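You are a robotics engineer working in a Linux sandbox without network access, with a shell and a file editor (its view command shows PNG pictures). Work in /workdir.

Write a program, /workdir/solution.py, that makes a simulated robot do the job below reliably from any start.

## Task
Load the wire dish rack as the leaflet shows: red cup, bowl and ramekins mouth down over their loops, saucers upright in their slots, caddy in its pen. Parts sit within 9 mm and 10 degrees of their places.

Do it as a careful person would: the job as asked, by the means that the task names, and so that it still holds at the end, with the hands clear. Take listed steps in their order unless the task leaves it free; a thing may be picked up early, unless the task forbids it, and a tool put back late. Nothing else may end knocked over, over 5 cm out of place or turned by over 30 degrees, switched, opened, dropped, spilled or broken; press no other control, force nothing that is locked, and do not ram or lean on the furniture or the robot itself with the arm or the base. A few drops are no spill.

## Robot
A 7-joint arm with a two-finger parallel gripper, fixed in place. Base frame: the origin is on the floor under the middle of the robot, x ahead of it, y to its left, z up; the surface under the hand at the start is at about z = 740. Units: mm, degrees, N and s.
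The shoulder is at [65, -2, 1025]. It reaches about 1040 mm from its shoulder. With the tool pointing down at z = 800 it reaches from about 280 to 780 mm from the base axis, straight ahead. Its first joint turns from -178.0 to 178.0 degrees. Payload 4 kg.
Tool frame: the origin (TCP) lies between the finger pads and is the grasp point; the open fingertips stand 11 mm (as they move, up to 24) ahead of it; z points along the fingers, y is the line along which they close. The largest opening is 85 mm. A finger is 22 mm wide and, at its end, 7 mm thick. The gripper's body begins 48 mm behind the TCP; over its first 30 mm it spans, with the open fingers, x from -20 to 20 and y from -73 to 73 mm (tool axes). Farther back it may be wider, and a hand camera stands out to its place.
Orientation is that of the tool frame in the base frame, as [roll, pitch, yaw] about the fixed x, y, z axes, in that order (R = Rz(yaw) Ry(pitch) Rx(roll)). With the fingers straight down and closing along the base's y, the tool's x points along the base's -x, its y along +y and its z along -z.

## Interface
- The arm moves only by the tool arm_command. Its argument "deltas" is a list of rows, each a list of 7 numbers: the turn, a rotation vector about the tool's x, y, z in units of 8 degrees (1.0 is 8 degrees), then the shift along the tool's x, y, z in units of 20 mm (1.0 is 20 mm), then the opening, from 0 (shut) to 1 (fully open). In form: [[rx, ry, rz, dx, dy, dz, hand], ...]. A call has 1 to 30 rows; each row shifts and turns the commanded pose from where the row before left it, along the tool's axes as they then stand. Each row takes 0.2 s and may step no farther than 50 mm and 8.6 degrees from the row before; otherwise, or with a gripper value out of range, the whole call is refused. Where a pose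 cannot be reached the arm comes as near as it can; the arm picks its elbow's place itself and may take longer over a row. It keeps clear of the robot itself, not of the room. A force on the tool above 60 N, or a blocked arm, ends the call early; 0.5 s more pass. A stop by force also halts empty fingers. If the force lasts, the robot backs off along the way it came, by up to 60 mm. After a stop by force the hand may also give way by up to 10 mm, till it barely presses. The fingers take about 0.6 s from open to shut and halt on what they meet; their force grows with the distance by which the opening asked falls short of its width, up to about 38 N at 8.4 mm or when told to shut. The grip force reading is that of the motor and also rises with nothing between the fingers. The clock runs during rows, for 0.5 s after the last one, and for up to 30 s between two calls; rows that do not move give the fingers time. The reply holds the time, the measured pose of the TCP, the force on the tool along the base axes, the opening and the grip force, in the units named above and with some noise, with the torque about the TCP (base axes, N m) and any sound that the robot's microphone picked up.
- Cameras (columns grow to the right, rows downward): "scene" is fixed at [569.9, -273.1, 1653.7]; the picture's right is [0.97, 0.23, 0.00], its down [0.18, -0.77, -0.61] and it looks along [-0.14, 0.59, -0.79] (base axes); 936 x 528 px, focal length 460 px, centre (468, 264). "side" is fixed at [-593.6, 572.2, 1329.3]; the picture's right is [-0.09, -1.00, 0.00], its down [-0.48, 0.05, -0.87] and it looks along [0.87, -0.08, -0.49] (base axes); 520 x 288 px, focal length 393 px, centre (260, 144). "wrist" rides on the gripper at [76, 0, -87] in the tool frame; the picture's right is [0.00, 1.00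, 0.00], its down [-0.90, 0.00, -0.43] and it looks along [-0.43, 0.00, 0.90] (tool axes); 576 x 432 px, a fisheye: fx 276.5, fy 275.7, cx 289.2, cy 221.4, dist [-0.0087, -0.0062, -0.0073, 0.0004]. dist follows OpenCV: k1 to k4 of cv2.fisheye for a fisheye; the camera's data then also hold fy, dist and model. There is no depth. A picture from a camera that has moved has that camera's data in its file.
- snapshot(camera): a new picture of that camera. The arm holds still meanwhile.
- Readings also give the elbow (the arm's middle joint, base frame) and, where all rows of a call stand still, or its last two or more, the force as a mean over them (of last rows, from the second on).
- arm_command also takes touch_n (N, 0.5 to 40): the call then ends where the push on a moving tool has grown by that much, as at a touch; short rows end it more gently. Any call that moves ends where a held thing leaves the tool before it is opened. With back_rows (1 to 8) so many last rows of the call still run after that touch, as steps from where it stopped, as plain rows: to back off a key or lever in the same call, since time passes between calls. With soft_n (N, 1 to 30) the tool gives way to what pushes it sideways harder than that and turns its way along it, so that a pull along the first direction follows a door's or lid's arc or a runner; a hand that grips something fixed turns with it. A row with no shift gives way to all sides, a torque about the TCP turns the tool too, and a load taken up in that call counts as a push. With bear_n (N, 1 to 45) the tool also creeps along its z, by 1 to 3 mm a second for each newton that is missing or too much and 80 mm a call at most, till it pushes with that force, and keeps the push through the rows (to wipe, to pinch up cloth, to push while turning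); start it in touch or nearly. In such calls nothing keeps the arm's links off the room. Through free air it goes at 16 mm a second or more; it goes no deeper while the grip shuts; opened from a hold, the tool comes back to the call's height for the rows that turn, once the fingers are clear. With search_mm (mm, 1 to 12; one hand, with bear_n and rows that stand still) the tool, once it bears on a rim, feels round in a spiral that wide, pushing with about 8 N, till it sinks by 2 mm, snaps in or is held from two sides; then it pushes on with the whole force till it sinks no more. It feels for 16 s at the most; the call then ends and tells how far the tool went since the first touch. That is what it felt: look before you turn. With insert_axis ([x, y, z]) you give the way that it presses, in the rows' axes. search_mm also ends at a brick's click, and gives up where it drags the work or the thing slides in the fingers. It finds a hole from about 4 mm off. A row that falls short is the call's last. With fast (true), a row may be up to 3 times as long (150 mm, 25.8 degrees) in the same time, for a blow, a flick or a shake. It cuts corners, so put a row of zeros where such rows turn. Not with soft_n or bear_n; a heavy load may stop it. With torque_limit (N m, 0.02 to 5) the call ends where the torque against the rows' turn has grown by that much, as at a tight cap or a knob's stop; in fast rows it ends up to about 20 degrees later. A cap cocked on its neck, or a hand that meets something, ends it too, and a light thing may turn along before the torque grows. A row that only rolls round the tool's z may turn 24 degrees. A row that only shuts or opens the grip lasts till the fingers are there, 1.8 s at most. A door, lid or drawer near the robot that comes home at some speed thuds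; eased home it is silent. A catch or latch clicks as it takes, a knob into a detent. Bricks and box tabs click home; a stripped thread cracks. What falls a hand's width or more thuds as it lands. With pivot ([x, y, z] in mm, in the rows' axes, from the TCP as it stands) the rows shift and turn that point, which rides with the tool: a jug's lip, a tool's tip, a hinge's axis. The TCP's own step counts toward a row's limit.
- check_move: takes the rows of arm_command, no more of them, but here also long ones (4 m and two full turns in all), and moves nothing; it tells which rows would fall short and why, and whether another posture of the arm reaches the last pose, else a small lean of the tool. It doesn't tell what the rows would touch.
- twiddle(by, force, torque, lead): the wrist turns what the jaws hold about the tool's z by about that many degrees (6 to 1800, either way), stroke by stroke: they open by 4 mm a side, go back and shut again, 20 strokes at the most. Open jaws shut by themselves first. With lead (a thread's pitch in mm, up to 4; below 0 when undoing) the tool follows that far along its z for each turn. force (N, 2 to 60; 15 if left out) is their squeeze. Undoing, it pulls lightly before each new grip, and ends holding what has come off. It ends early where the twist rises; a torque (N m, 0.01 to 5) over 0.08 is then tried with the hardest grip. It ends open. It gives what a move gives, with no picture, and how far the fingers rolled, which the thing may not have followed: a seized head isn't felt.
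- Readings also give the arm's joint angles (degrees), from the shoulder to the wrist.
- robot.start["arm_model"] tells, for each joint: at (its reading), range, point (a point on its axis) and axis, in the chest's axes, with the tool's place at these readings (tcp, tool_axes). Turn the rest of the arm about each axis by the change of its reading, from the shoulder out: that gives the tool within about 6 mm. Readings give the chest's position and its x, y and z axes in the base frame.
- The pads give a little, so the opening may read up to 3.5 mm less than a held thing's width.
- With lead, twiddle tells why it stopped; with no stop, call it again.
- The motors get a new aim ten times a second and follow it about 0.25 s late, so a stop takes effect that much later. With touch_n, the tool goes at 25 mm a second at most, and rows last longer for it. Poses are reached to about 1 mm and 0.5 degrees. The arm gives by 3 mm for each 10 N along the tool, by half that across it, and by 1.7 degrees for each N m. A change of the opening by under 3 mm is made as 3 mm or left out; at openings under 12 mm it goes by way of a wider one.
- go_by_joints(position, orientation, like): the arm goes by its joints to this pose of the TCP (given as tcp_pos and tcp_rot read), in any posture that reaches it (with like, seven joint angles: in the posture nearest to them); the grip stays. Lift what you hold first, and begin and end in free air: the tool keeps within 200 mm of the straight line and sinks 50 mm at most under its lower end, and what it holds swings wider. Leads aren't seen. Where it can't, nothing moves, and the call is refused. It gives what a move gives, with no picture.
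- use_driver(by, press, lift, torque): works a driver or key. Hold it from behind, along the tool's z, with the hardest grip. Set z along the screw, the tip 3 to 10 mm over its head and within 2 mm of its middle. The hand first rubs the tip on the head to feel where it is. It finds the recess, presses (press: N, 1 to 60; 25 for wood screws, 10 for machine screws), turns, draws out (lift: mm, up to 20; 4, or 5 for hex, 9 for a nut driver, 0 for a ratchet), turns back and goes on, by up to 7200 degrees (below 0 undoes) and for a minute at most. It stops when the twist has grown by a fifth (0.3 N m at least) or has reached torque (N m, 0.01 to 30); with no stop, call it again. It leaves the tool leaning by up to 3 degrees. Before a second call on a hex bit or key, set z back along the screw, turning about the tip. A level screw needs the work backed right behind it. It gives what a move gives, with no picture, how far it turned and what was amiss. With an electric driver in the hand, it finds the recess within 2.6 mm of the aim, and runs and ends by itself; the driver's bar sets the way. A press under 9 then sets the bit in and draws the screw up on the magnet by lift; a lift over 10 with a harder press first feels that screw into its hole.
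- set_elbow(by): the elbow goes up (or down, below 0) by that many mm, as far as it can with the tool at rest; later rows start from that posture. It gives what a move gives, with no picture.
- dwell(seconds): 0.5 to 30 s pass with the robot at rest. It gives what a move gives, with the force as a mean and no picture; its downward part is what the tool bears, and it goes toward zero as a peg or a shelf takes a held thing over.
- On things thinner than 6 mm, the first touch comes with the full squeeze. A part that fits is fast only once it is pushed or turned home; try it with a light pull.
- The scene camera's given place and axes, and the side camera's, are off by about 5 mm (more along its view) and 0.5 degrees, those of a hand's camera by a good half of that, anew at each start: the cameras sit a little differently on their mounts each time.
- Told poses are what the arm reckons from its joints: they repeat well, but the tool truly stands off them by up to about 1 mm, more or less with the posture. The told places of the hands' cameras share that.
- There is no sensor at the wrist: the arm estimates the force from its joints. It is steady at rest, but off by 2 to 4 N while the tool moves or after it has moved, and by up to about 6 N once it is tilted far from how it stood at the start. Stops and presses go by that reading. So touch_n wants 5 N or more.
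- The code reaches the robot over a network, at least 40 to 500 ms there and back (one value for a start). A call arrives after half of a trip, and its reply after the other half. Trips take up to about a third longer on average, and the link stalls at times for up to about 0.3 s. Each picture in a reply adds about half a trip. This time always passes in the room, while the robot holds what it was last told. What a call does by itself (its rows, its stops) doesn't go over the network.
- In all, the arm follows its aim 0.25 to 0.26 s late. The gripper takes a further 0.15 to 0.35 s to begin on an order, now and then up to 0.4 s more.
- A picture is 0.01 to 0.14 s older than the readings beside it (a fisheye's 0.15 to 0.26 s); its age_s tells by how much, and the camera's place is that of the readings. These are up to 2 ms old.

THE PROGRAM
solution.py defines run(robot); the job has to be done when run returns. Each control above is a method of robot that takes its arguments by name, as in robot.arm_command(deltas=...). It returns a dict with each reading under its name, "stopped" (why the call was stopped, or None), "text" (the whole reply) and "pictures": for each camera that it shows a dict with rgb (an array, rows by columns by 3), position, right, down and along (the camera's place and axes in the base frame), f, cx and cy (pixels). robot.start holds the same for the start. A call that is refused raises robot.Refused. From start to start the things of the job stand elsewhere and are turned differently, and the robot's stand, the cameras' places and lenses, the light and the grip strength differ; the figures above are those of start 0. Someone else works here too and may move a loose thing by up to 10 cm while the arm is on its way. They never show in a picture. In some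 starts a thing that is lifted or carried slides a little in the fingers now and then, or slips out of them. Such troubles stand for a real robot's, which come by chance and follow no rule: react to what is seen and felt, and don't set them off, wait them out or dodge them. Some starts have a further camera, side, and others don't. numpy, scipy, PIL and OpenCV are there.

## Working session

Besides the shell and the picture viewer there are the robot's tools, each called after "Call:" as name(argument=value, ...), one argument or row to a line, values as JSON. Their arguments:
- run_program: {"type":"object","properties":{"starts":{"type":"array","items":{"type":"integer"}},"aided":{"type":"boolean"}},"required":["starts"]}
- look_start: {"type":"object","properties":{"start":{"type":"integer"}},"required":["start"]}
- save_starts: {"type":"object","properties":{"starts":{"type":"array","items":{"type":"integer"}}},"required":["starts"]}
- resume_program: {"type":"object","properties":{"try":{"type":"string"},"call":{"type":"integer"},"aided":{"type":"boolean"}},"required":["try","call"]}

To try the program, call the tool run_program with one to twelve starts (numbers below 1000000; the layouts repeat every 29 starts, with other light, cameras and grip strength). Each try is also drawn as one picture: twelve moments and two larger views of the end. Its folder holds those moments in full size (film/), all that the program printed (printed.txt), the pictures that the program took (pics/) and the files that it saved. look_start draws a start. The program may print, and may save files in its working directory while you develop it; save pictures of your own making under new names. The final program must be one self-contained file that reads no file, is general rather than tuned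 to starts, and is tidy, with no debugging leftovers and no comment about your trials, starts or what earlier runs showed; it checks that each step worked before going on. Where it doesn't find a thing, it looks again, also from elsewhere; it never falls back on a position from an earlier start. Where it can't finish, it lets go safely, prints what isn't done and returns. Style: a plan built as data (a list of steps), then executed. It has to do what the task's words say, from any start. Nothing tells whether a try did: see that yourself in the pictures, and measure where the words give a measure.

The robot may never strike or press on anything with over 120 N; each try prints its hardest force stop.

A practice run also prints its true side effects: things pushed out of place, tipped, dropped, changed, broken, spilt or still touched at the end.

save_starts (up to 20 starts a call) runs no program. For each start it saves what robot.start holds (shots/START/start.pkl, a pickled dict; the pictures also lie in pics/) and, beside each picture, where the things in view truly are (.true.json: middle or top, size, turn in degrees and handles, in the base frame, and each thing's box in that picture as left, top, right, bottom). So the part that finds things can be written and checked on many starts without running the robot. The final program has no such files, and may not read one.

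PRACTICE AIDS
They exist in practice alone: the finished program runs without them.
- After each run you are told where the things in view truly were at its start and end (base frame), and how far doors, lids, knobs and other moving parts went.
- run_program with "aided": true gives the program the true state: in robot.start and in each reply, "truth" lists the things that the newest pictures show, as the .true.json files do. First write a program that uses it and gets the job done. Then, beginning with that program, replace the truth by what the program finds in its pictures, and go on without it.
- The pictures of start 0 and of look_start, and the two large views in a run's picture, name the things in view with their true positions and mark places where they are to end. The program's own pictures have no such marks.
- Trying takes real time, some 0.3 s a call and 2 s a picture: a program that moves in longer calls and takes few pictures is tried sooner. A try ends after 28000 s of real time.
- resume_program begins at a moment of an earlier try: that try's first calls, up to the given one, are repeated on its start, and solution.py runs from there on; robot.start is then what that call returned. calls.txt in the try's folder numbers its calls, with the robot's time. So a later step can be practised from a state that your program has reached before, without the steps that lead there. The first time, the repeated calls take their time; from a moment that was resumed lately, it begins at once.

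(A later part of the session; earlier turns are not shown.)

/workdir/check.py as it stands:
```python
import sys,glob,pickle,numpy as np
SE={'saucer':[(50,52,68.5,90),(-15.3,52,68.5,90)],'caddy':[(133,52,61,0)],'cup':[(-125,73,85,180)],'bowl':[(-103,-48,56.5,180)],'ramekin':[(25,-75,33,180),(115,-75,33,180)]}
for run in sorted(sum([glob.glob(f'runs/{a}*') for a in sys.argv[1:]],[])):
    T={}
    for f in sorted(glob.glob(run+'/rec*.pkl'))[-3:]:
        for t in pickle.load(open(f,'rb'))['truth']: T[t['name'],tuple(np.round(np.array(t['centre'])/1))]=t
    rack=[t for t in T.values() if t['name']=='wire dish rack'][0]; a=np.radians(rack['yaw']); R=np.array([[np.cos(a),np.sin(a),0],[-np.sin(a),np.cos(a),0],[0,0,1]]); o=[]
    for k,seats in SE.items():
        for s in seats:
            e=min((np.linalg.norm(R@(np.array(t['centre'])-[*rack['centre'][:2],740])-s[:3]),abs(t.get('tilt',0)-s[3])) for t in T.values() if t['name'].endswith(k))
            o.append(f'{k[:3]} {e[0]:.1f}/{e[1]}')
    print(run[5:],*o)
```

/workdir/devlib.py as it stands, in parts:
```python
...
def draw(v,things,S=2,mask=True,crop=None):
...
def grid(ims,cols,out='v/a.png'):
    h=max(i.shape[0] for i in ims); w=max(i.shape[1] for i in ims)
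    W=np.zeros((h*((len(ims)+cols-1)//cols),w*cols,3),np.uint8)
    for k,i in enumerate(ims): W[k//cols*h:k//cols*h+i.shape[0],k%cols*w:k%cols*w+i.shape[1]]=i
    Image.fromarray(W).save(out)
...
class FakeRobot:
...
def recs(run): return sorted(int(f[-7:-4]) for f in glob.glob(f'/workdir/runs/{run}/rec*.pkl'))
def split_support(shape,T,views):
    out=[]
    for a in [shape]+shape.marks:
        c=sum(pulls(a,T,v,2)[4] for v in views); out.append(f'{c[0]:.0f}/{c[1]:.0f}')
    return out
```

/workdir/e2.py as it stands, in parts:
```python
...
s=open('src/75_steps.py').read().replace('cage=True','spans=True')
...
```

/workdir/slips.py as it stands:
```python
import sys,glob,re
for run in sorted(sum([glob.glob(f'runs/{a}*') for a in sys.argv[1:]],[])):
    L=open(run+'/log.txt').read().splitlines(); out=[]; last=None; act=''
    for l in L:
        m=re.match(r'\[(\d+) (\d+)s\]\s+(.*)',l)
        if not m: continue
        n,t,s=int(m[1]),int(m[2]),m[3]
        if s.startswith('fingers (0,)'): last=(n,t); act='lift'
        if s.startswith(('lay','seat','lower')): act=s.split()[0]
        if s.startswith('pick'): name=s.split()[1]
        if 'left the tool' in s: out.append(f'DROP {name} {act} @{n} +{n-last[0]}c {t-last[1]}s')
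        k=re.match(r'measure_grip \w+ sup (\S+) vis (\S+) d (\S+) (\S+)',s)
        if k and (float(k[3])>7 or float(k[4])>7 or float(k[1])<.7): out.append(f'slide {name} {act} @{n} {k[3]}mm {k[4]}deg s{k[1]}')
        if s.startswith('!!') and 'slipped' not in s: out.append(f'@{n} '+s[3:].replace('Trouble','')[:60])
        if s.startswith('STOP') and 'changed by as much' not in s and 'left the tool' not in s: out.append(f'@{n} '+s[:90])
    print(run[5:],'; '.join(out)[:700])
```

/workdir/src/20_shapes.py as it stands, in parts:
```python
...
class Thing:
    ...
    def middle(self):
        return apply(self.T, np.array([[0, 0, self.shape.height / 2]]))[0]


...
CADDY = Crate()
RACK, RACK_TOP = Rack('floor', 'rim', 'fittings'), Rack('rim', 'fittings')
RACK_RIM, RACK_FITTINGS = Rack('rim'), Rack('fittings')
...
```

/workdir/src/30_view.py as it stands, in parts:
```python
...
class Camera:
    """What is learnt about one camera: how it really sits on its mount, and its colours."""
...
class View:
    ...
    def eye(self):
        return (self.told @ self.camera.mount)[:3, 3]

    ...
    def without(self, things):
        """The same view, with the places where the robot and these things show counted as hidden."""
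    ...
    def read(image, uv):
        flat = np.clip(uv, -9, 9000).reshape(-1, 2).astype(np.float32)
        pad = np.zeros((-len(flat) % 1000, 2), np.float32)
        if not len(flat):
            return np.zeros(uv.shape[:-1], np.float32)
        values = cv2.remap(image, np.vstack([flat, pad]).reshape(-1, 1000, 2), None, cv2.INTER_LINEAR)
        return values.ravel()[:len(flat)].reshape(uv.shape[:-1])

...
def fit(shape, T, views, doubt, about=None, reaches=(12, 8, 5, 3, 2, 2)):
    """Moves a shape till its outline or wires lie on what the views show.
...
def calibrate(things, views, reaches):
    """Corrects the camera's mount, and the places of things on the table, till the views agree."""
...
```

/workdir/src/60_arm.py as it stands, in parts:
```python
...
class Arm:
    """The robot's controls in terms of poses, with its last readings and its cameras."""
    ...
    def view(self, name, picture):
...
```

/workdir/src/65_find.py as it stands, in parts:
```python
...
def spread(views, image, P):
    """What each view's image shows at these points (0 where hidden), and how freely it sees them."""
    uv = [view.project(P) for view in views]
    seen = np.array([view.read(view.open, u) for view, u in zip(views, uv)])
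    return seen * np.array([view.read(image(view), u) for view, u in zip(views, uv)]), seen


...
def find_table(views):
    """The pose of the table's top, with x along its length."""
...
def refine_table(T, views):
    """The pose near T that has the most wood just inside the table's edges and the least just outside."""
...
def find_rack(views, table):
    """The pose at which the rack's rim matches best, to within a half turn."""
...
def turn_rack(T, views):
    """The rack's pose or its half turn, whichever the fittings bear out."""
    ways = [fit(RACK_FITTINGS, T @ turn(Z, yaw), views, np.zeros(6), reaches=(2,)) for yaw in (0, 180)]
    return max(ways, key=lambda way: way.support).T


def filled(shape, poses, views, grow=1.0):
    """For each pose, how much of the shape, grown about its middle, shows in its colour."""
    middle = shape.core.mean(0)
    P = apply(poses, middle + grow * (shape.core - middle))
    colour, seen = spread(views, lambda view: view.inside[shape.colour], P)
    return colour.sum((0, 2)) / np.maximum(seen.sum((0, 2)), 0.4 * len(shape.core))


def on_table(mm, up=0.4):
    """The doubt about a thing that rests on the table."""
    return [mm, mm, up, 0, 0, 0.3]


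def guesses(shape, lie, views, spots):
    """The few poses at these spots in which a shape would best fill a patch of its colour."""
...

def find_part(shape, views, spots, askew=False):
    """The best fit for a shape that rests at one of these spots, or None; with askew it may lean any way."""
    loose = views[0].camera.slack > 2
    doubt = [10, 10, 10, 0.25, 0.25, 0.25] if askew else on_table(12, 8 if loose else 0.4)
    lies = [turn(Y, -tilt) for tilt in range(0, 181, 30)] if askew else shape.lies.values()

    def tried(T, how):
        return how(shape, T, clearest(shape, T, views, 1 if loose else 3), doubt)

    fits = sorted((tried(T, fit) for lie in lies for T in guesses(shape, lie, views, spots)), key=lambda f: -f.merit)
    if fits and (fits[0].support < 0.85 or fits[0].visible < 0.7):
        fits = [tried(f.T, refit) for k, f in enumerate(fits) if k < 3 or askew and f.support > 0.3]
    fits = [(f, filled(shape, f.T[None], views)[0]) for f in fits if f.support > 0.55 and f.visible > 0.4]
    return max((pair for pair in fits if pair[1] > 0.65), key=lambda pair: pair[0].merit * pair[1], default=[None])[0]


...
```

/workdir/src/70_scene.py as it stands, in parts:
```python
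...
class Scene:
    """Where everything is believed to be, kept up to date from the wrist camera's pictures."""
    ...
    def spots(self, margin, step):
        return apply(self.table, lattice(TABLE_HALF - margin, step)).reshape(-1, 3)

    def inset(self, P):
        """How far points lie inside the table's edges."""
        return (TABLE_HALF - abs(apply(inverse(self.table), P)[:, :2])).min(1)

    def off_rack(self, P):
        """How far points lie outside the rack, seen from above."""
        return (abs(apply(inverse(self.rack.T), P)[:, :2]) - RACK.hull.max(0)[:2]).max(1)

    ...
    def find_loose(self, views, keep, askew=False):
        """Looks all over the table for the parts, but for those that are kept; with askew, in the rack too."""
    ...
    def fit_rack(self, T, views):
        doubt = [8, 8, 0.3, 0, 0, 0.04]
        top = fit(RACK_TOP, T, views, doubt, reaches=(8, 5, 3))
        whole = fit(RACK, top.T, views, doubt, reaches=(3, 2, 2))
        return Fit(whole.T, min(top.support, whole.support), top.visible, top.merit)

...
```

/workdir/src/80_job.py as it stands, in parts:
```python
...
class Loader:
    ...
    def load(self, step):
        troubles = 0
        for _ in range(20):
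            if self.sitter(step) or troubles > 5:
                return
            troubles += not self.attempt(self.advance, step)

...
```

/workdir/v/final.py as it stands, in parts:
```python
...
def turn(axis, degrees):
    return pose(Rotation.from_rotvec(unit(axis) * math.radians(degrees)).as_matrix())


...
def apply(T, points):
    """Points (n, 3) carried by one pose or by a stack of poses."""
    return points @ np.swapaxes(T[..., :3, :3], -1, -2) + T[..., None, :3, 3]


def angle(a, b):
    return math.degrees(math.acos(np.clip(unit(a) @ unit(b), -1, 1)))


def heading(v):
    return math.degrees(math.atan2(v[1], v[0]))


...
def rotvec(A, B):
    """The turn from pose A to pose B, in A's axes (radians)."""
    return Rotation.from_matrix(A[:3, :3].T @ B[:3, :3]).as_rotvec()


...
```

Call:
run_program(
  starts=[87,93,94,96,80,56],
  aided=true,
)

```text
start 87: the program ran to its end; ended at 515 s after 317 calls; force stops 0; side effects: none; picture: runs/014_start87/film.png
truly, at the start (base frame, mm): wire dish rack middle [370.0, 303.0, 782.0], turned -51.0 degrees; red cup middle [257.0, 609.0, 813.0], turned -1.0 degrees; red bowl middle [186.0, 787.0, 785.0], turned -56.0 degrees; red ramekin middle [160.0, 491.0, 761.0], turned -167.0 degrees; red saucer middle [546.0, 39.0, 753.0], turned 83.0 degrees; red ramekin middle [50.0, 544.0, 761.0], turned -117.0 degrees; red saucer middle [662.0, 175.0, 753.0], turned -103.0 degrees; spoon caddy middle [-29.0, 628.0, 789.0], turned -127.0 degrees
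truly, at the end (base frame, mm): wire dish rack middle [370.0, 303.0, 782.0], turned -51.0 degrees; red cup middle [348.0, 446.0, 825.0], turned 15.0 degrees; red bowl middle [267.0, 354.0, 797.0], turned -172.0 degrees; red ramekin middle [326.0, 235.0, 773.0], turned -127.0 degrees; red saucer middle [401.0, 345.0, 808.0], turned 47.0 degrees; red ramekin middle [384.0, 166.0, 773.0], turned 171.0 degrees; red saucer middle [443.0, 295.0, 808.0], turned -84.0 degrees; spoon caddy middle [493.0, 231.0, 801.0], turned 129.0 degrees; rack leaflet middle [670.0, 480.0, 873.0], turned -37.0 degrees
The rack is loaded.

start 93: the program ran to its end; ended at 531 s after 329 calls; force stops 0; side effects: none; picture: runs/014_start93/film.png
truly, at the start (base frame, mm): wire dish rack middle [472.0, 287.0, 782.0], turned -39.0 degrees; red cup middle [374.0, 582.0, 813.0], turned -41.0 degrees; red bowl middle [272.0, 810.0, 785.0], turned 49.0 degrees; red ramekin middle [220.0, 400.0, 761.0], turned -142.0 degrees; red saucer middle [620.0, -30.0, 753.0], turned 87.0 degrees; red ramekin middle [154.0, 500.0, 761.0], turned -124.0 degrees; red saucer middle [717.0, 114.0, 753.0], turned -42.0 degrees; spoon caddy middle [19.0, 523.0, 789.0], turned -4.0 degrees
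truly, at the end (base frame, mm): wire dish rack middle [472.0, 287.0, 782.0], turned -39.0 degrees; red cup middle [422.0, 421.0, 825.0], turned 32.0 degrees; red bowl middle [362.0, 315.0, 797.0], turned -49.0 degrees; red ramekin middle [443.0, 213.0, 773.0], turned -1.0 degrees; red saucer middle [495.0, 338.0, 808.0], turned -158.0 degrees; red ramekin middle [512.0, 154.0, 773.0], turned 122.0 degrees; red saucer middle [543.0, 294.0, 808.0], turned 53.0 degrees; spoon caddy middle [607.0, 242.0, 801.0], turned -39.0 degrees; rack leaflet middle [710.0, 468.0, 873.0], turned -38.0 degrees
The rack is loaded.

start 94: the program ran to its end; ended at 558 s after 346 calls; force stops 0; side effects: none; picture: runs/014_start94/film.png
truly, at the start (base frame, mm): wire dish rack middle [447.0, 311.0, 782.0], turned -56.0 degrees; red cup middle [311.0, 670.0, 813.0], turned -131.0 degrees; red bowl middle [392.0, 764.0, 785.0], turned -46.0 degrees; red ramekin middle [204.0, 471.0, 761.0], turned -137.0 degrees; red saucer middle [624.0, 52.0, 753.0], turned -57.0 degrees; red ramekin middle [169.0, 560.0, 761.0], turned -135.0 degrees; red saucer middle [745.0, 185.0, 753.0], turned -58.0 degrees; spoon caddy middle [67.0, 656.0, 789.0], turned -174.0 degrees
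truly, at the end (base frame, mm): wire dish rack middle [447.0, 311.0, 782.0], turned -55.0 degrees; red cup middle [437.0, 455.0, 825.0], turned -37.0 degrees; red bowl middle [349.0, 369.0, 797.0], turned 167.0 degrees; red ramekin middle [399.0, 248.0, 773.0], turned 162.0 degrees; red saucer middle [481.0, 351.0, 808.0], turned 33.0 degrees; red ramekin middle [450.0, 173.0, 773.0], turned 155.0 degrees; red saucer middle [519.0, 299.0, 808.0], turned 32.0 degrees; spoon caddy middle [566.0, 231.0, 801.0], turned 124.0 degrees; rack leaflet middle [689.0, 562.0, 873.0], turned -54.0 degrees
Looking again: the saucer moved from between the fingers
The rack is loaded.

start 96: the program ran to its end; ended at 507 s after 316 calls; force stops 0; side effects: none; picture: runs/014_start96/film.png
truly, at the start (base frame, mm): wire dish rack middle [576.0, 244.0, 782.0], turned -48.0 degrees; red cup middle [213.0, 411.0, 813.0], turned 70.0 degrees; red bowl middle [375.0, 614.0, 785.0], turned 51.0 degrees; red ramekin middle [363.0, 419.0, 761.0], turned -143.0 degrees; red saucer middle [742.0, -46.0, 753.0], turned -81.0 degrees; red ramekin middle [278.0, 493.0, 761.0], turned -144.0 degrees; red saucer middle [887.0, 64.0, 753.0], turned 4.0 degrees; spoon caddy middle [176.0, 568.0, 789.0], turned -67.0 degrees
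truly, at the end (base frame, mm): wire dish rack middle [576.0, 244.0, 782.0], turned -48.0 degrees; red cup middle [547.0, 386.0, 825.0], turned -58.0 degrees; red bowl middle [471.0, 288.0, 797.0], turned 117.0 degrees; red ramekin middle [538.0, 175.0, 773.0], turned 179.0 degrees; red saucer middle [607.0, 291.0, 808.0], turned 38.0 degrees; red ramekin middle [601.0, 110.0, 773.0], turned 23.0 degrees; red saucer middle [651.0, 244.0, 808.0], turned -175.0 degrees; spoon caddy middle [705.0, 181.0, 801.0], turned 132.0 degrees; rack leaflet middle [740.0, 504.0, 873.0], turned -37.0 degrees
The rack is loaded.

start 80: the program ran to its end; ended at 529 s after 308 calls; force stops 0; side effects: none; picture: runs/014_start80/film.png
truly, at the start (base frame, mm): wire dish rack middle [378.0, 267.0, 782.0], turned 134.0 degrees; red cup middle [263.0, 637.0, 813.0], turned -97.0 degrees; red bowl middle [235.0, 820.0, 785.0], turned 126.0 degrees; red ramekin middle [188.0, 416.0, 761.0], turned -145.0 degrees; red saucer middle [580.0, 6.0, 753.0], turned -108.0 degrees; red ramekin middle [119.0, 547.0, 761.0], turned -146.0 degrees; red saucer middle [657.0, 167.0, 753.0], turned -48.0 degrees; spoon caddy middle [-10.0, 541.0, 789.0], turned -44.0 degrees; rack leaflet middle [733.0, 417.0, 873.0], turned -60.0 degrees
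truly, at the end (base frame, mm): wire dish rack middle [378.0, 267.0, 782.0], turned 134.0 degrees; red cup middle [412.0, 127.0, 825.0], turned -132.0 degrees; red bowl middle [484.0, 226.0, 797.0], turned -118.0 degrees; red ramekin middle [414.0, 338.0, 773.0], turned -9.0 degrees; red saucer middle [349.0, 221.0, 808.0], turned -141.0 degrees; red ramekin middle [351.0, 403.0, 773.0], turned -45.0 degrees; red saucer middle [304.0, 267.0, 808.0], turned -140.0 degrees; spoon caddy middle [248.0, 327.0, 801.0], turned -46.0 degrees; rack leaflet middle [733.0, 417.0, 873.0], turned -60.0 degrees
The rack is loaded.

start 56: the program ran to its end; ended at 560 s after 356 calls; force stops 0; side effects: none; picture: runs/014_start56/film.png
truly, at the start (base frame, mm): wire dish rack middle [546.0, 275.0, 782.0], turned -40.0 degrees; red cup middle [418.0, 575.0, 813.0], turned 144.0 degrees; red bowl middle [202.0, 665.0, 785.0], turned -65.0 degrees; red ramekin middle [308.0, 400.0, 761.0], turned -154.0 degrees; red saucer middle [730.0, 11.0, 753.0], turned 147.0 degrees; red ramekin middle [241.0, 452.0, 761.0], turned -143.0 degrees; red saucer middle [835.0, 151.0, 753.0], turned 114.0 degrees; spoon caddy middle [84.0, 513.0, 789.0], turned -91.0 degrees
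truly, at the end (base frame, mm): wire dish rack middle [546.0, 275.0, 782.0], turned -40.0 degrees; red cup middle [499.0, 411.0, 825.0], turned -133.0 degrees; red bowl middle [435.0, 305.0, 797.0], turned 135.0 degrees; red ramekin middle [516.0, 202.0, 773.0], turned 173.0 degrees; red saucer middle [571.0, 326.0, 808.0], turned -131.0 degrees; red ramekin middle [585.0, 143.0, 773.0], turned 16.0 degrees; red saucer middle [618.0, 281.0, 808.0], turned -132.0 degrees; spoon caddy middle [681.0, 228.0, 801.0], turned 139.0 degrees; rack leaflet middle [713.0, 560.0, 873.0], turned -42.0 degrees
Looking again: the rack was not found
The bowl slid in the fingers; putting it back for a new grip.
The rack is loaded.
```

```bash
cd /workdir; python check.py 014 | head; python slips.py 014 | cut -c1-250 | head; for r in 87 93 94 96 80 56; do grep -c "pick bowl" runs/014_start$r/log.txt; done | xargs; grep -n "rack was not found" runs/014_start56/log.txt | head -3
```

```text
014_start56 sau 1.8/4 sau 3.6/4 cad 1.4/0 cup 1.9/0 bow 1.5/0 ram 1.1/0 ram 1.1/0
014_start80 sau 1.9/4 sau 2.5/3 cad 0.5/0 cup 0.7/0 bow 0.6/0 ram 1.1/0 ram 1.6/0
014_start87 sau 2.2/3 sau 2.7/3 cad 1.8/0 cup 0.1/0 bow 1.5/0 ram 2.0/0 ram 0.4/0
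014_start93 sau 2.1/4 sau 2.4/4 cad 2.0/0 cup 1.8/0 bow 0.7/0 ram 1.2/0 ram 3.2/0
014_start94 sau 1.2/3 sau 2.4/3 cad 0.9/0 cup 1.9/0 bow 1.3/0 ram 1.0/0 ram 1.7/0
014_start96 sau 3.8/4 sau 2.8/4 cad 1.7/0 cup 0.5/0 bow 0.8/0 ram 1.0/0 ram 4.1/0
014_start56 @20 survey ('the rack was not found'); slide saucer lower @69 0.7mm 0.1deg s0.67; slide saucer lower @92 1.9mm 1.2deg s0.62; slide bowl lift @211 19.3mm 1.7deg s1.00
014_start80 slide saucer lower @37 0.6mm 0.4deg s0.67; slide saucer lower @55 1.0mm 0.4deg s0.65
014_start87 slide saucer lower @63 1.5mm 0.9deg s0.62
014_start93 slide saucer lower @64 1.4mm 0.8deg s0.62
014_start94 @51 pick ('the saucer moved from between the fingers'); slide saucer lower @89 1.4mm 1.1deg s0.68
014_start96 slide saucer lower @40 0.5mm 0.2deg s0.67; slide saucer lower @63 1.9mm 0.8deg s0.59
4 4 4 4 4 5
11:[20 38s] !! survey Trouble('the rack was not found')
```

```bash
cd /workdir; head -26 runs/014_start56/log.txt | cut -c1-170; python - <<'E'
from devlib import *
R=recs('014_start56'); print(R[:20])
ims=[]
for n in R[:9]:
    r=pickle.load(open(f'runs/014_start56/rec{n:03d}.pkl','rb'))
    print(n,r['cam'],[(t['centre'],t['yaw']) for t in r['truth'] if 'dish rack' in t['name']], None if r['rack'] is None else (r['rack'][:3,3],heading(r['rack'][:3,0])))
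    if r['cam']=='wrist': ims.append(np.asarray(r['pic']['rgb'])[...,:3])
grid(ims[:7],4)
E
```

```text
[0 0s] survey
[3 6s]    reach cost 2.2 site [  -2.4  520.  1120. ] q [ 73.  40. -62.  51.  36. 104.  62.] dq 2 cpu 0.1
[5 9s]    reach cost 0.4 site [ 273.5  442.3 1120. ] q [64. 25.  0. 61. -0. 94. 84.] dq 0 cpu 0.1
[7 12s]    reach cost 0.2 site [ 466.3  230.1 1120. ] q [29. 21.  0. 66. -0. 92. 87.] dq 1 cpu 0.2
[9 14s]    reach cost 0.2 site [ 517.4  -51.9 1120. ] q [-7. 20.  0. 68. -0. 92. 91.] dq 0 cpu 0.1
[13 25s]    reach cost 0.2 site [549.9 272.5 880. ] q [29. 42. -0. 76.  0. 62. 87.] dq 2 cpu 0.2
[16 31s]    reach cost 0.5 site [549.9 272.5 960. ] q [29. 38. -0. 68.  0. 74. -3.] dq 1 cpu 0.2
[19 38s]    reach cost 0.6 site [549.9 272.5 880. ] q [ 29.  42.  -0.  76.  -0.  62. -93.] dq 0 cpu 0.2
[20 38s]       fit_rack rack sup 0.27 vis 0.65 d 0.6 0.0 err [ 3.8 -1.3 -0. ] tilt 0/0 
[20 38s]       fit_rack rack sup 0.29 vis 0.71 d 0.1 0.1 err [ 3.9 -1.3 -0. ] tilt 0/0 
[20 38s] !! survey Trouble('the rack was not found')
[20 38s] recover 
[21 41s] survey
[23 53s]    reach cost 1.1 site [ 459.6   18.8 1120. ] q [ 3. 12.  0. 80. -0. 89. 90.] dq 2 cpu 0.3
[25 56s]    reach cost 0.2 site [ 379.8  259.5 1120. ] q [39. 13.  0. 77. -0. 89. 86.] dq 1 cpu 0.1
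[27 58s]    reach cost 0.6 site [ 184.6  421.3 1120. ] q [ 46.  22. -44.  71.  15.  92.  69.] dq 0 cpu 0.1
[29 61s]    reach cost 1.5 site [ -66.7  455.1 1120. ] q [ 72.  36. -71.  64.  34. 101.  57.] dq 2 cpu 0.1
[34 73s]    reach cost 0.4 site [548.6 275.8 880. ] q [29. 42. -0. 76.  0. 62. 87.] dq 0 cpu 0.3
[37 80s]    reach cost 0.5 site [548.6 275.8 960. ] q [29. 38. -0. 68.  0. 74. -3.] dq 0 cpu 0.2
[40 86s]    reach cost 0.5 site [548.6 275.8 880. ] q [ 29.  42.  -0.  76.  -0.  62. -93.] dq 2 cpu 0.2
[41 86s]       fit_rack rack sup 0.96 vis 0.70 d 0.1 0.0 err [0.1 0.  0.2] tilt 0/0 
[41 86s]       fit_rack rack sup 0.86 vis 0.76 d 0.1 0.0 err [0.  0.2 0.2] tilt 0/0 
[41 86s] load first saucer
[41 86s] pick saucer first saucer
[41 86s] approach saucer first saucer
[44 104s]    reach cost 1.2 site [835.  150.7 739.7] q [ 22.  38.  31.  91. -70.  34. -15.] dq 1 cpu 0.4
[4, 6, 8, 10, 11, 12, 14, 17, 20, 24, 26, 28, 30, 31, 32, 35, 38, 41, 45, 47]
4 wrist [([546.0, 275.0, 782.0], -40.0)] None
6 wrist [([546.0, 275.0, 782.0], -40.0)] None
8 wrist [([546.0, 275.0, 782.0], -40.0)] None
10 wrist [([546.0, 275.0, 782.0], -40.0)] None
11 scene [([546.0, 275.0, 782.0], -40.0)] None
12 side [([546.0, 275.0, 782.0], -40.0)] None
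14 wrist [([546.0, 275.0, 782.0], -40.0)] (array([549.91, 272.53, 740.  ]), 139.49999999986048)
17 wrist [([546.0, 275.0, 782.0], -40.0)] (array([549.91, 272.53, 740.  ]), 139.49999999986048)
20 wrist [([546.0, 275.0, 782.0], -40.0)] (array([549.91, 272.53, 740.  ]), 139.49999999986048)
```

View /workdir/v/a.png

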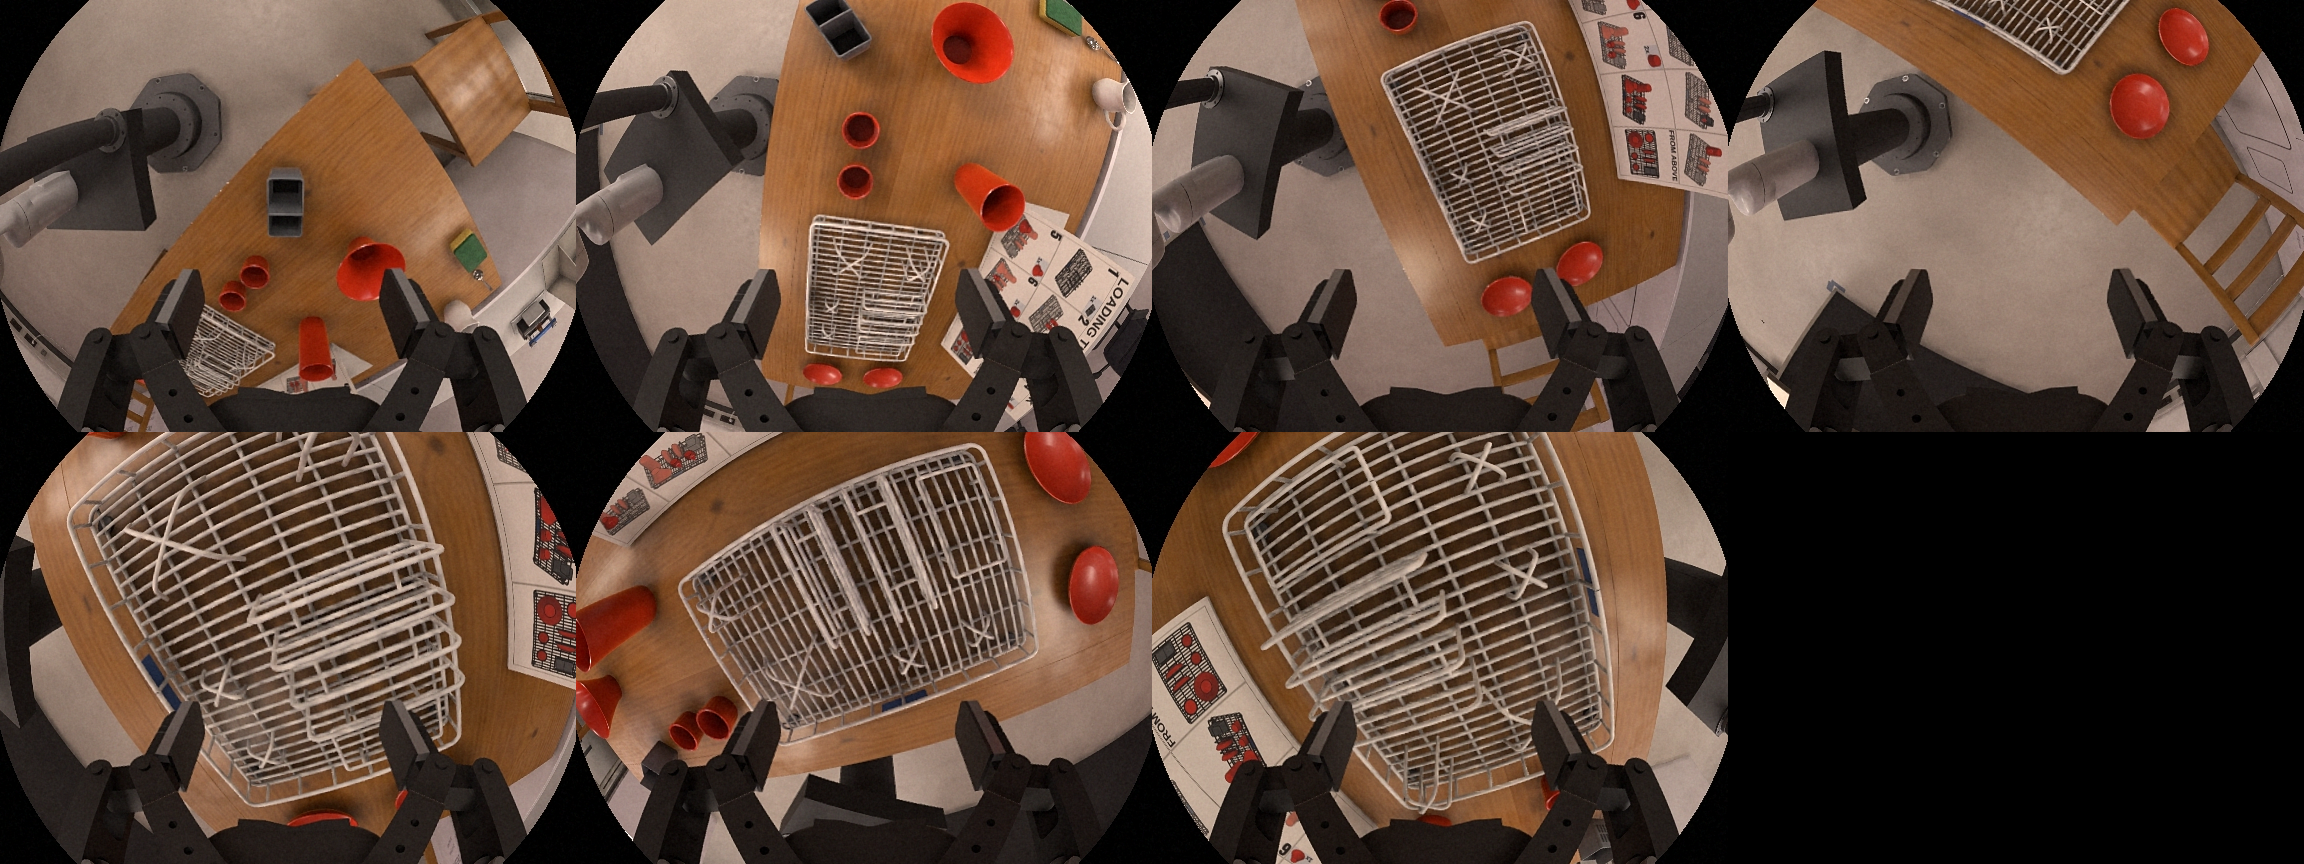

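```bash
cd /workdir; cat > t32.py <<'E'
from devlib import *
def load(run,k0=0):
    start=pickle.load(open(f'runs/{run}/start.pkl','rb')); arm=Arm(FakeRobot(start))
    [arm.view(*i) for i in start['pictures'].items()]
    W,F=[],[]
    for n in recs(run)[k0:]:
        r=pickle.load(open(f'runs/{run}/rec{n:03d}.pkl','rb')); arm.T,arm.q,arm.opening=r['T'],r['q'],r['opening']
        (W if r['cam']=='wrist' else F).append(arm.view(r['cam'],r['pic']))
        if len(W)==7: break
    return arm,W[:4],F,W[4:],start
def mnt(c): return np.r_[c.mount[:3,3],np.degrees(rotvec(np.eye(4),c.mount))]
if __name__=='__main__':
    run=sys.argv[1]; arm,views,fixed,close,start=load(run); cam=arm.cameras['wrist']
    last=pickle.load(open(f'runs/{run}/rec{recs(run)[-1]:03d}.pkl','rb')); c=Camera(); c.mount=last['mount']; print('true mount',mnt(c))
    scene=Scene(refine_table(find_table(views+fixed),views)); scene.rack=Thing(RACK,find_rack(views,scene.table)); scene.find_loose(views,[])
    def show(tag): print(tag,mnt(cam),[(p.shape.name[:3],p.middle.round().tolist(),round(angle(p.T[:3,2],Z))) for p in scene.parts] if tag in('0','1') else '')
    show('0')
    both,rim=views+close,Thing(RACK_RIM,scene.rack.T)
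    calibrate(scene.parts, both, (14, 10, 7, 5)); show('1')
    calibrate(scene.parts + [rim], both, (10, 8, 6, 4, 3)); show('2'); print(rim.T[:3,3],heading(rim.T[:3,0]))
    print([fit(RACK_FITTINGS, rim.T @ turn(Z, yaw), both, np.zeros(6), reaches=(2,)).support for yaw in (0, 180)])
    scene.rack.T = turn_rack(rim.T, both)
    calibrate(scene.parts + [scene.rack], both, (4, 3, 2, 2)); show('3')
    print(scene.fit_rack(scene.rack.T, both).support)
E
python t32.py 014_start56 | cut -c1-400
```

```text
true mount [-1.04 -2.26 -3.89  0.14 -0.15  0.19]
0 [0. 0. 0. 0. 0. 0.] [('bow', [206.0, 664.0, 781.0], 0), ('cup', [424.0, 575.0, 810.0], 0), ('sau', [837.0, 148.0, 770.0], 180), ('sau', [732.0, 7.0, 772.0], 180), ('ram', [247.0, 452.0, 783.0], 180), ('ram', [311.0, 401.0, 766.0], 0), ('cad', [89.0, 515.0, 786.0], 0)]
1 [-1.13 -1.08 20.4   0.91 -1.58 -0.34] [('bow', [199.0, 645.0, 784.0], 0), ('cup', [408.0, 560.0, 813.0], 0), ('sau', [837.0, 143.0, 727.0], 180), ('sau', [728.0, -0.0, 727.0], 180), ('ram', [247.0, 438.0, 719.0], 180), ('ram', [302.0, 391.0, 761.0], 0), ('cad', [85.0, 501.0, 789.0], 0)]
2 [-5.93 -2.89 16.32  0.6  -1.3  -0.21] 
[550.22 273.53 740.01] 139.25183880332096
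[np.float64(0.3388937664618086), np.float64(0.2919254658385093)]
3 [-6.18 -2.33 14.92  0.62 -1.28 -0.21] 
0.2668076109936575
```

```bash
cd /workdir; python - <<'E'
p='src/65_find.py'; s=open(p).read()
old=s[s.index("def find_part("):s.index("    def tried(T, how):")]
new='''def find_part(shape, views, spots, askew=False):
    """The best fit for a shape that rests at one of these spots, or None; with askew it may lean any way.

    Till the camera's mount is known, the lies cannot be told apart, and only upright parts are looked for.
    """
    loose = views[0].camera.slack > 2
    doubt = [10, 10, 10, 0.25, 0.25, 0.25] if askew else on_table(12, 8 if loose else 0.4)
    lies = [turn(Y, -tilt) for tilt in range(0, 181, 30)] if askew else shape.lies.values()
    if loose:
        lies = [shape.lies['up']]

'''
print(old)
open(p,'w').write(s.replace(old,new))
E
cat > t33.py <<'E'
from t32 import *
import time
runs=sorted(os.path.basename(d) for d in glob.glob('runs/01[0-4]_start*')+glob.glob('runs/009_start*'))[int(sys.argv[1])::2]
for run in runs:
    try: arm,views,fixed,close,start=load(run)
    except Exception as e: print(run,'skip',repr(e)[:60]); continue
    cam=arm.cameras['wrist']
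    last=pickle.load(open(f'runs/{run}/rec{recs(run)[-1]:03d}.pkl','rb')); c=Camera(); c.mount=last['mount']
    scene=Scene(refine_table(find_table(views+fixed),views)); scene.rack=Thing(RACK,find_rack(views,scene.table)); scene.find_loose(views,[]); n0=len(scene.parts)
    both,rim=views+close,Thing(RACK_RIM,scene.rack.T)
    calibrate(scene.parts, both, (14, 10, 7, 5)); m1=abs(mnt(cam)-mnt(c))
    calibrate(scene.parts + [rim], both, (10, 8, 6, 4, 3))
    tw=[fit(RACK_FITTINGS, rim.T @ turn(Z, yaw), both, np.zeros(6), reaches=(2,)).support for yaw in (0, 180)]
    scene.rack.T = turn_rack(rim.T, both)
    calibrate(scene.parts + [scene.rack], both, (4, 3, 2, 2)); m=abs(mnt(cam)-mnt(c))
    sup=scene.fit_rack(scene.rack.T, both).support
    cam.slack=1.0; scene.find_loose(both,[])
    print(run[:3],run[9:],n0,f'{m1[:3].max():.1f} {m[:3].max():.1f} {m[3:].max():.2f} turn {max(tw):.2f}/{min(tw):.2f} sup {sup:.2f}',len(scene.parts),sum(p.T[2,2]>.99 for p in scene.parts),flush=True)
E
(OMP_NUM_THREADS=1 timeout 560 python t33.py 0 > o1.txt 2>&1 & OMP_NUM_THREADS=1 timeout 560 python t33.py 1 > o2.txt 2>&1; wait); paste o1.txt o2.txt | cut -c1-140 | head -40
```

```text
def find_part(shape, views, spots, askew=False):
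    """The best fit for a shape that rests at one of these spots, or None; with askew it may lean any way."""
    loose = views[0].camera.slack > 2
    doubt = [10, 10, 10, 0.25, 0.25, 0.25] if askew else on_table(12, 8 if loose else 0.4)
    lies = [turn(Y, -tilt) for tilt in range(0, 181, 30)] if askew else shape.lies.values()


009 0 7 0.3 0.1 0.04 turn 0.95/0.40 sup 0.87 7 7	009 1 7 0.2 0.0 0.00 turn 0.97/0.38 sup 0.89 7 7
009 12 7 0.6 0.0 0.00 turn 0.97/0.37 sup 0.89 7 7	009 15 7 0.5 0.1 0.01 turn 0.96/0.36 sup 0.88 7 7
009 18 7 0.6 0.1 0.01 turn 0.98/0.38 sup 0.90 7 7	009 21 7 0.9 0.0 0.00 turn 0.98/0.41 sup 0.89 7 7
009 23 7 1.3 0.0 0.00 turn 0.92/0.31 sup 0.88 7 7	009 24 7 0.6 0.0 0.00 turn 0.97/0.33 sup 0.89 7 7
009 27 7 0.7 0.0 0.01 turn 0.98/0.35 sup 0.88 7 7	009 5 7 0.7 0.0 0.00 turn 0.93/0.35 sup 0.84 7 7
009 7 7 0.5 0.3 0.04 turn 0.96/0.39 sup 0.86 7 7	009 9 7 0.7 0.0 0.01 turn 0.96/0.37 sup 0.87 7 7
010 31 7 0.4 0.1 0.02 turn 0.96/0.35 sup 0.88 7 7	010 33 7 0.6 0.0 0.00 turn 0.94/0.30 sup 0.85 7 7
010 35 7 0.6 0.2 0.03 turn 0.98/0.36 sup 0.87 7 7	010 37 7 1.0 0.1 0.01 turn 0.96/0.35 sup 0.86 7 7
010 39 7 0.6 0.1 0.02 turn 0.98/0.37 sup 0.89 7 7	010 40 7 0.9 0.1 0.02 turn 0.96/0.35 sup 0.86 7 7
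010 42 7 0.6 0.2 0.06 turn 0.95/0.34 sup 0.86 7 7	010 43 7 0.4 0.2 0.03 turn 0.97/0.31 sup 0.89 7 7
010 45 7 0.9 0.1 0.02 turn 0.96/0.37 sup 0.90 7 7	010 46 7 0.5 0.1 0.02 turn 0.95/0.34 sup 0.85 7 7
010 49 7 0.4 0.0 0.00 turn 0.97/0.34 sup 0.89 7 7	010 51 7 0.1 0.0 0.01 turn 0.95/0.36 sup 0.86 7 7
011 58 7 0.6 0.1 0.01 turn 0.96/0.41 sup 0.89 7 7	011 61 7 2.8 3.0 0.19 turn 0.97/0.36 sup 0.87 7 7
011 63 7 0.9 0.2 0.04 turn 0.94/0.34 sup 0.85 7 7	011 65 7 0.9 0.4 0.12 turn 0.95/0.38 sup 0.86 7 7
011_start67 skip FileNotFoundError(2, 'No such file or directory')	011 73 7 0.5 0.1 0.02 turn 0.97/0.39 sup 0.87 7 7
011 77 7 0.6 0.3 0.04 turn 0.95/0.33 sup 0.88 7 7	011 81 7 0.6 0.0 0.00 turn 0.96/0.28 sup 0.85 7 7
011 83 7 0.6 0.1 0.03 turn 0.98/0.35 sup 0.90 7 7	011 84 7 0.3 0.0 0.00 turn 0.97/0.37 sup 0.88 7 7
011 85 7 1.2 1.1 0.18 turn 0.96/0.34 sup 0.84 7 7	011 86 7 0.4 0.0 0.00 turn 0.97/0.38 sup 0.87 7 7
012 58 7 0.8 0.0 0.00 turn 0.95/0.41 sup 0.89 7 7	012 61 7 1.3 1.3 0.12 turn 0.96/0.35 sup 0.86 7 7
012 65 7 0.4 0.2 0.07 turn 0.96/0.38 sup 0.86 7 7	012 86 7 0.5 0.0 0.00 turn 0.93/0.36 sup 0.85 7 7
013 58 7 0.8 0.1 0.01 turn 0.96/0.41 sup 0.89 7 7	013 59 7 1.4 0.1 0.03 turn 0.96/0.38 sup 0.88 7 7
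013 61 7 1.2 1.1 0.11 turn 0.97/0.36 sup 0.87 7 7	013 65 7 0.3 0.1 0.14 turn 0.94/0.37 sup 0.86 7 7
013 67 7 0.3 0.1 0.05 turn 0.97/0.37 sup 0.86 7 7	013 70 7 1.2 0.1 0.02 turn 0.93/0.35 sup 0.87 7 7
013 76 7 0.7 0.1 0.02 turn 0.98/0.40 sup 0.90 7 7	013 79 7 0.7 0.1 0.02 turn 0.99/0.40 sup 0.91 7 6
013 82 7 0.7 0.2 0.03 turn 0.96/0.32 sup 0.88 7 7	013 86 7 0.6 0.0 0.00 turn 0.83/0.37 sup 0.76 7 7
014 56 7 1.0 0.5 0.11 turn 0.98/0.40 sup 0.88 7 7	014 80 7 0.6 0.2 0.02 turn 0.91/0.38 sup 0.88 7 7
014 87 7 0.6 0.0 0.00 turn 0.97/0.42 sup 0.88 7 7	014 93 7 0.7 0.2 0.03 turn 0.97/0.34 sup 0.85 7 7
014 94 7 1.7 0.9 0.15 turn 0.93/0.40 sup 0.88 7 7	014 96 7 0.4 0.1 0.03 turn 0.94/0.31 sup 0.82 7 7
```

```bash
cd /workdir; cat > t34.py <<'E'
from t32 import *
run=sys.argv[1]; arm,views,fixed,close,start=load(run); cam=arm.cameras['wrist']
scene=Scene(refine_table(find_table(views+fixed),views)); scene.rack=Thing(RACK,find_rack(views,scene.table)); scene.find_loose(views,[])
both,rim=views+close,Thing(RACK_RIM,scene.rack.T)
calibrate(scene.parts, both, (14, 10, 7, 5)); calibrate(scene.parts + [rim], both, (10, 8, 6, 4, 3))
scene.rack.T = turn_rack(rim.T, both); calibrate(scene.parts + [scene.rack], both, (4, 3, 2, 2))
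c0=[p for p in scene.parts if p.shape is CADDY][0]; print('rough',c0.middle,heading(c0.T[:3,0]))
cam.slack=1.0
_fit=fit
def fit(shape,T,views,*a,**k):
    f=_fit(shape,T,views,*a,**k)
    if shape is CADDY and sys._getframe(1).f_code.co_name=='tried': print('  ',Thing(shape,f.T).middle.round(),round(angle(f.T[:3,2],Z)),round(heading(f.T[:3,0])),f'{f.support:.2f} {f.visible:.2f} {f.merit:.2f} fill {filled(shape,f.T[None],both)[0]:.2f}',[both2.index(v.told[0,3]) for v in views],split_support(shape,f.T,views))
    return f
both2=[v.told[0,3] for v in both]
import devlib; devlib.fit=fit
scene.find_loose(both,[])
c=[p for p in scene.parts if p.shape is CADDY][0]; print('fine',c.middle,angle(c.T[:3,2],Z))
r=pickle.load(open(f'runs/{run}/rec{recs(run)[0]:03d}.pkl','rb')); print([(t['centre'],t['yaw']) for t in r['truth'] if 'caddy' in t['name']])
grid([draw(v,[(CADDY,c.T)],1,False) for v in views]+[draw(v,[(CADDY,c0.T)],1,False) for v in views],4)
E
python t34.py 013_start79 | cut -c1-200 | head -30
```

```text
rough [371.67 376.54 789.14] 109.55924504178283
   [804. 398. 789.] 0 105 0.07 1.00 0.15 fill 0.76 [2] ['12/185', '0/0', '0/0', '0/0']
   [810. 396. 789.] 0 65 0.13 1.00 0.28 fill 0.84 [2] ['25/187', '0/0', '0/0', '0/0']
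   [792. 454. 789.] 0 129 0.09 0.96 0.20 fill 0.74 [2] ['17/177', '0/0', '0/0', '0/0']
   [803. 418. 789.] 0 20 0.10 1.00 0.22 fill 0.75 [2] ['19/194', '0/0', '0/0', '0/0']
   [818. 432. 789.] 0 136 0.08 1.00 0.18 fill 0.75 [2] ['16/184', '0/0', '0/0', '0/0']
   [816. 398. 767.] 88 0 0.25 1.00 0.56 fill 0.71 [2] ['47/193', '0/0', '0/0', '0/0']
   [849. 430. 767.] 88 159 0.11 1.00 0.25 fill 0.79 [2] ['22/192', '0/0', '0/0', '0/0']
   [821. 425. 767.] 88 34 0.12 1.00 0.27 fill 0.87 [2] ['24/195', '0/0', '0/0', '0/0']
   [836. 442. 767.] 88 -178 0.14 1.00 0.31 fill 0.85 [2] ['27/192', '0/0', '0/0', '0/0']
   [837. 397. 767.] 88 180 0.25 1.00 0.55 fill 0.72 [2] ['48/192', '0/0', '0/0', '0/0']
   [791. 431. 789.] 88 169 0.05 1.00 0.12 fill 0.88 [2] ['10/184', '0/0', '0/0', '0/0']
   [801. 460. 789.] 87 133 0.09 0.90 0.20 fill 0.73 [2] ['15/163', '0/0', '0/0', '0/0']
   [825. 406. 789.] 87 120 0.03 1.00 0.06 fill 0.81 [2] ['4/177', '0/0', '0/0', '0/0']
   [555. 667. 789.] 88 -98 0.19 1.00 0.42 fill 0.93 [3] ['35/183', '0/0', '0/0', '0/0']
   [816. 408. 789.] 87 88 0.06 1.00 0.13 fill 0.79 [2] ['11/184', '0/0', '0/0', '0/0']
   [258. 677. 785.] 155 0 0.38 0.84 0.81 fill 0.86 [3] ['56/147', '0/0', '0/0', '0/0']
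   [234. 681. 785.] 155 79 0.47 0.61 0.96 fill 0.95 [3] ['55/114', '0/0', '0/0', '0/0']
   [728. 680. 785.] 155 -87 0.15 1.00 0.32 fill 1.00 [3] ['27/184', '0/0', '0/0', '0/0']
   [241. 672. 785.] 155 31 0.05 0.70 0.11 fill 0.82 [3] ['7/129', '0/0', '0/0', '0/0']
   [241. 677. 785.] 155 -87 0.12 0.76 0.26 fill 0.91 [3] ['23/125', '0/0', '0/73', '0/0']
fine [258.43 699.1  785.26] 154.99999999957743
[([371.0, 375.0, 789.0], 110.0)]
```

View /workdir/v/a.png

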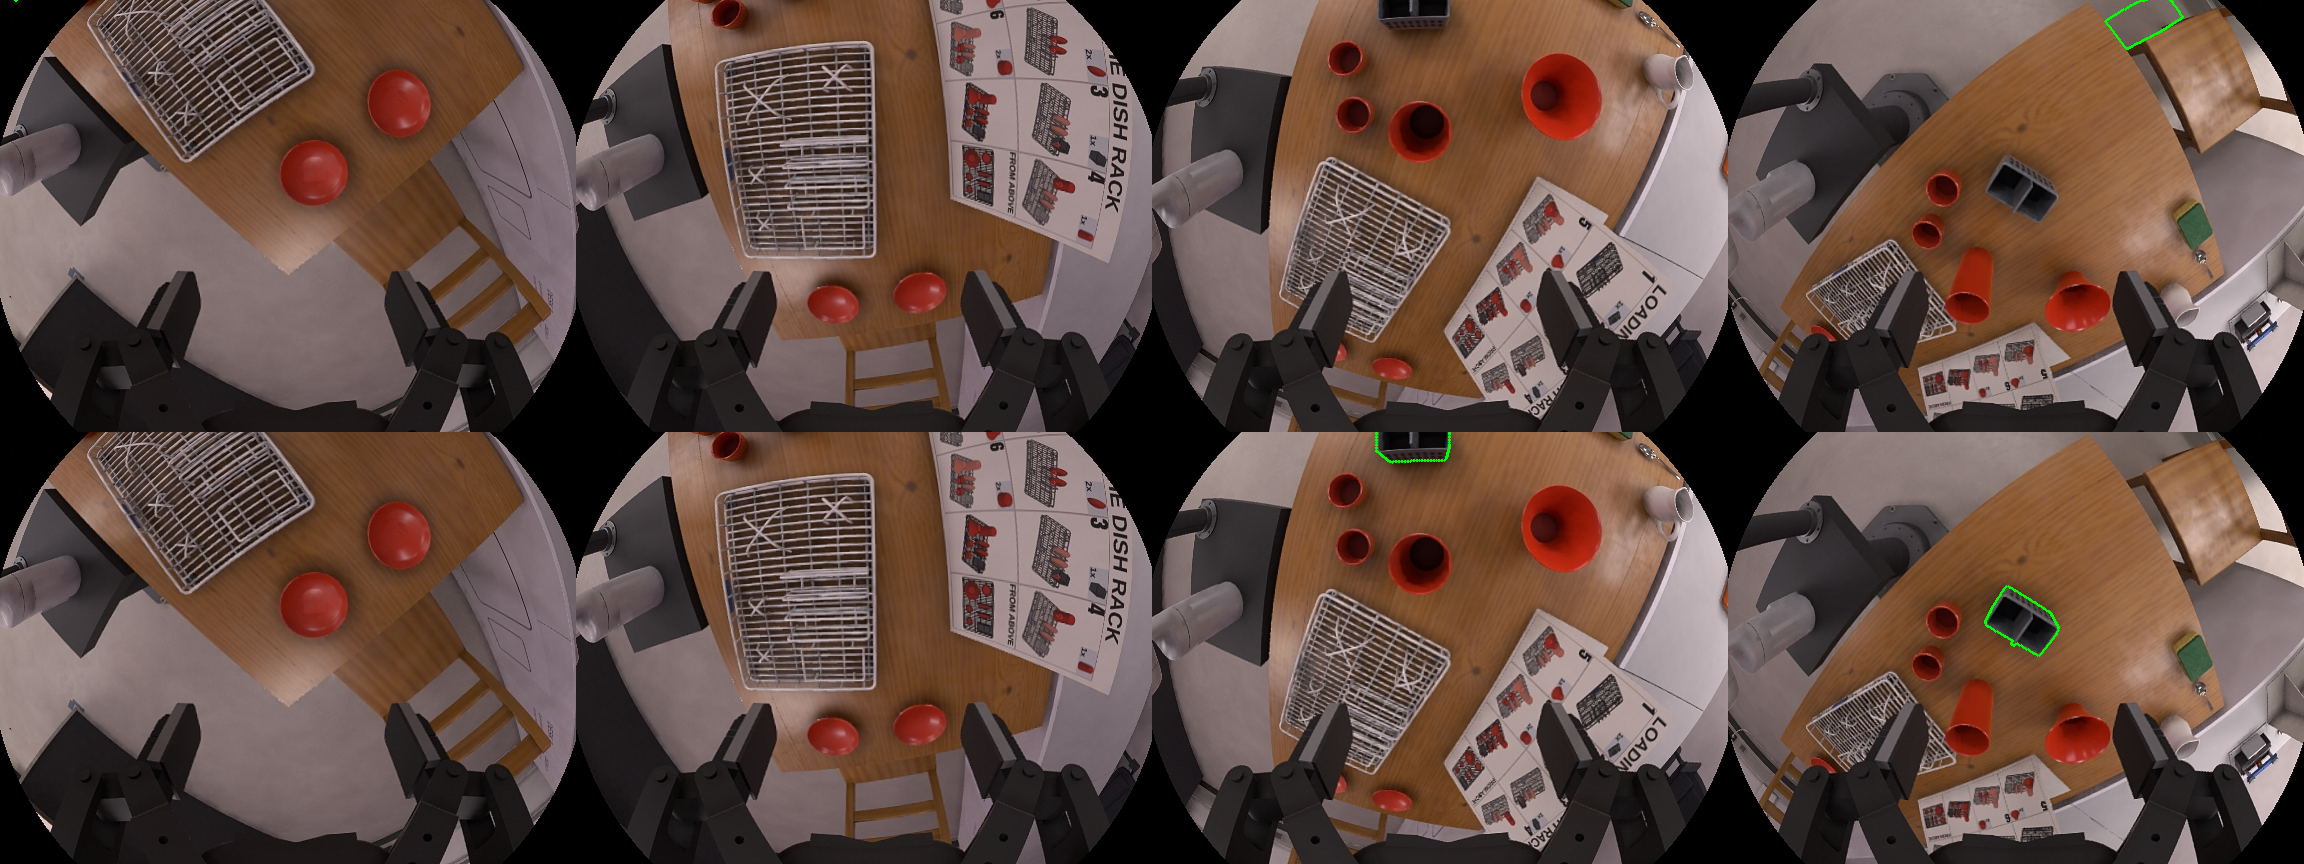

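```bash
cd /workdir; cat >> t34.py <<'E'
others=[p for p in scene.parts if p.shape is not CADDY]
M=[v.without(others+[scene.rack]) for v in both]
print('true score',filled(CADDY,c0.T[None],M),filled(CADDY,c0.T[None],M,1.7))
col,seen=spread(M,lambda v:v.inside['slate'],apply(c0.T,CADDY.core)); print(col.sum(1),seen.sum(1))
col,seen=spread(M,lambda v:v.inside['slate'],c0.middle[None]); print(col.T,seen.T)
print('inset',scene.inset(np.array([c0.middle,c.middle])), scene.table[:3,3], heading(scene.table[:3,0]))
for T in guesses(CADDY,np.eye(4),M,scene.spots(-10,8)[scene.off_rack(scene.spots(-10,8))>=10]): print(T[:3,3],filled(CADDY,T[None],M),filled(CADDY,T[None],M,1.7))
def sl(v):
    im=draw(v,[(CADDY,c0.T)],1,True); im[v.inside['slate']>.5,1]=160; return im
grid([sl(v) for v in M[1:]],3)
E
python t34.py 013_start79 | tail -12 | cut -c1-200
```

```text
   [241. 677. 785.] 155 -87 0.12 0.76 0.26 fill 0.91 [3] ['23/125', '0/0', '0/73', '0/0']
fine [258.43 699.1  785.26] 154.99999999957743
[([371.0, 375.0, 789.0], 110.0)]
true score [0.94] [0.35]
[ 0.    0.   16.54 30.    0.   16.69  1.  ] [ 0.  0. 18. 30.  0. 19.  1.]
[[0. 0. 1. 1. 0. 1. 0.]] [[0. 0. 1. 1. 0. 1. 0.]]
inset [185.67 -35.1 ] [536.  64. 740.] 89.99999999990999
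[816. 400. 740.] [0.86] [0.26]
[368. 376. 740.] [0.9] [0.39]
[816. 400. 740.] [0.83] [0.34]
[792. 456. 740.] [0.85] [0.4]
[800. 416. 740.] [0.84] [0.38]
```

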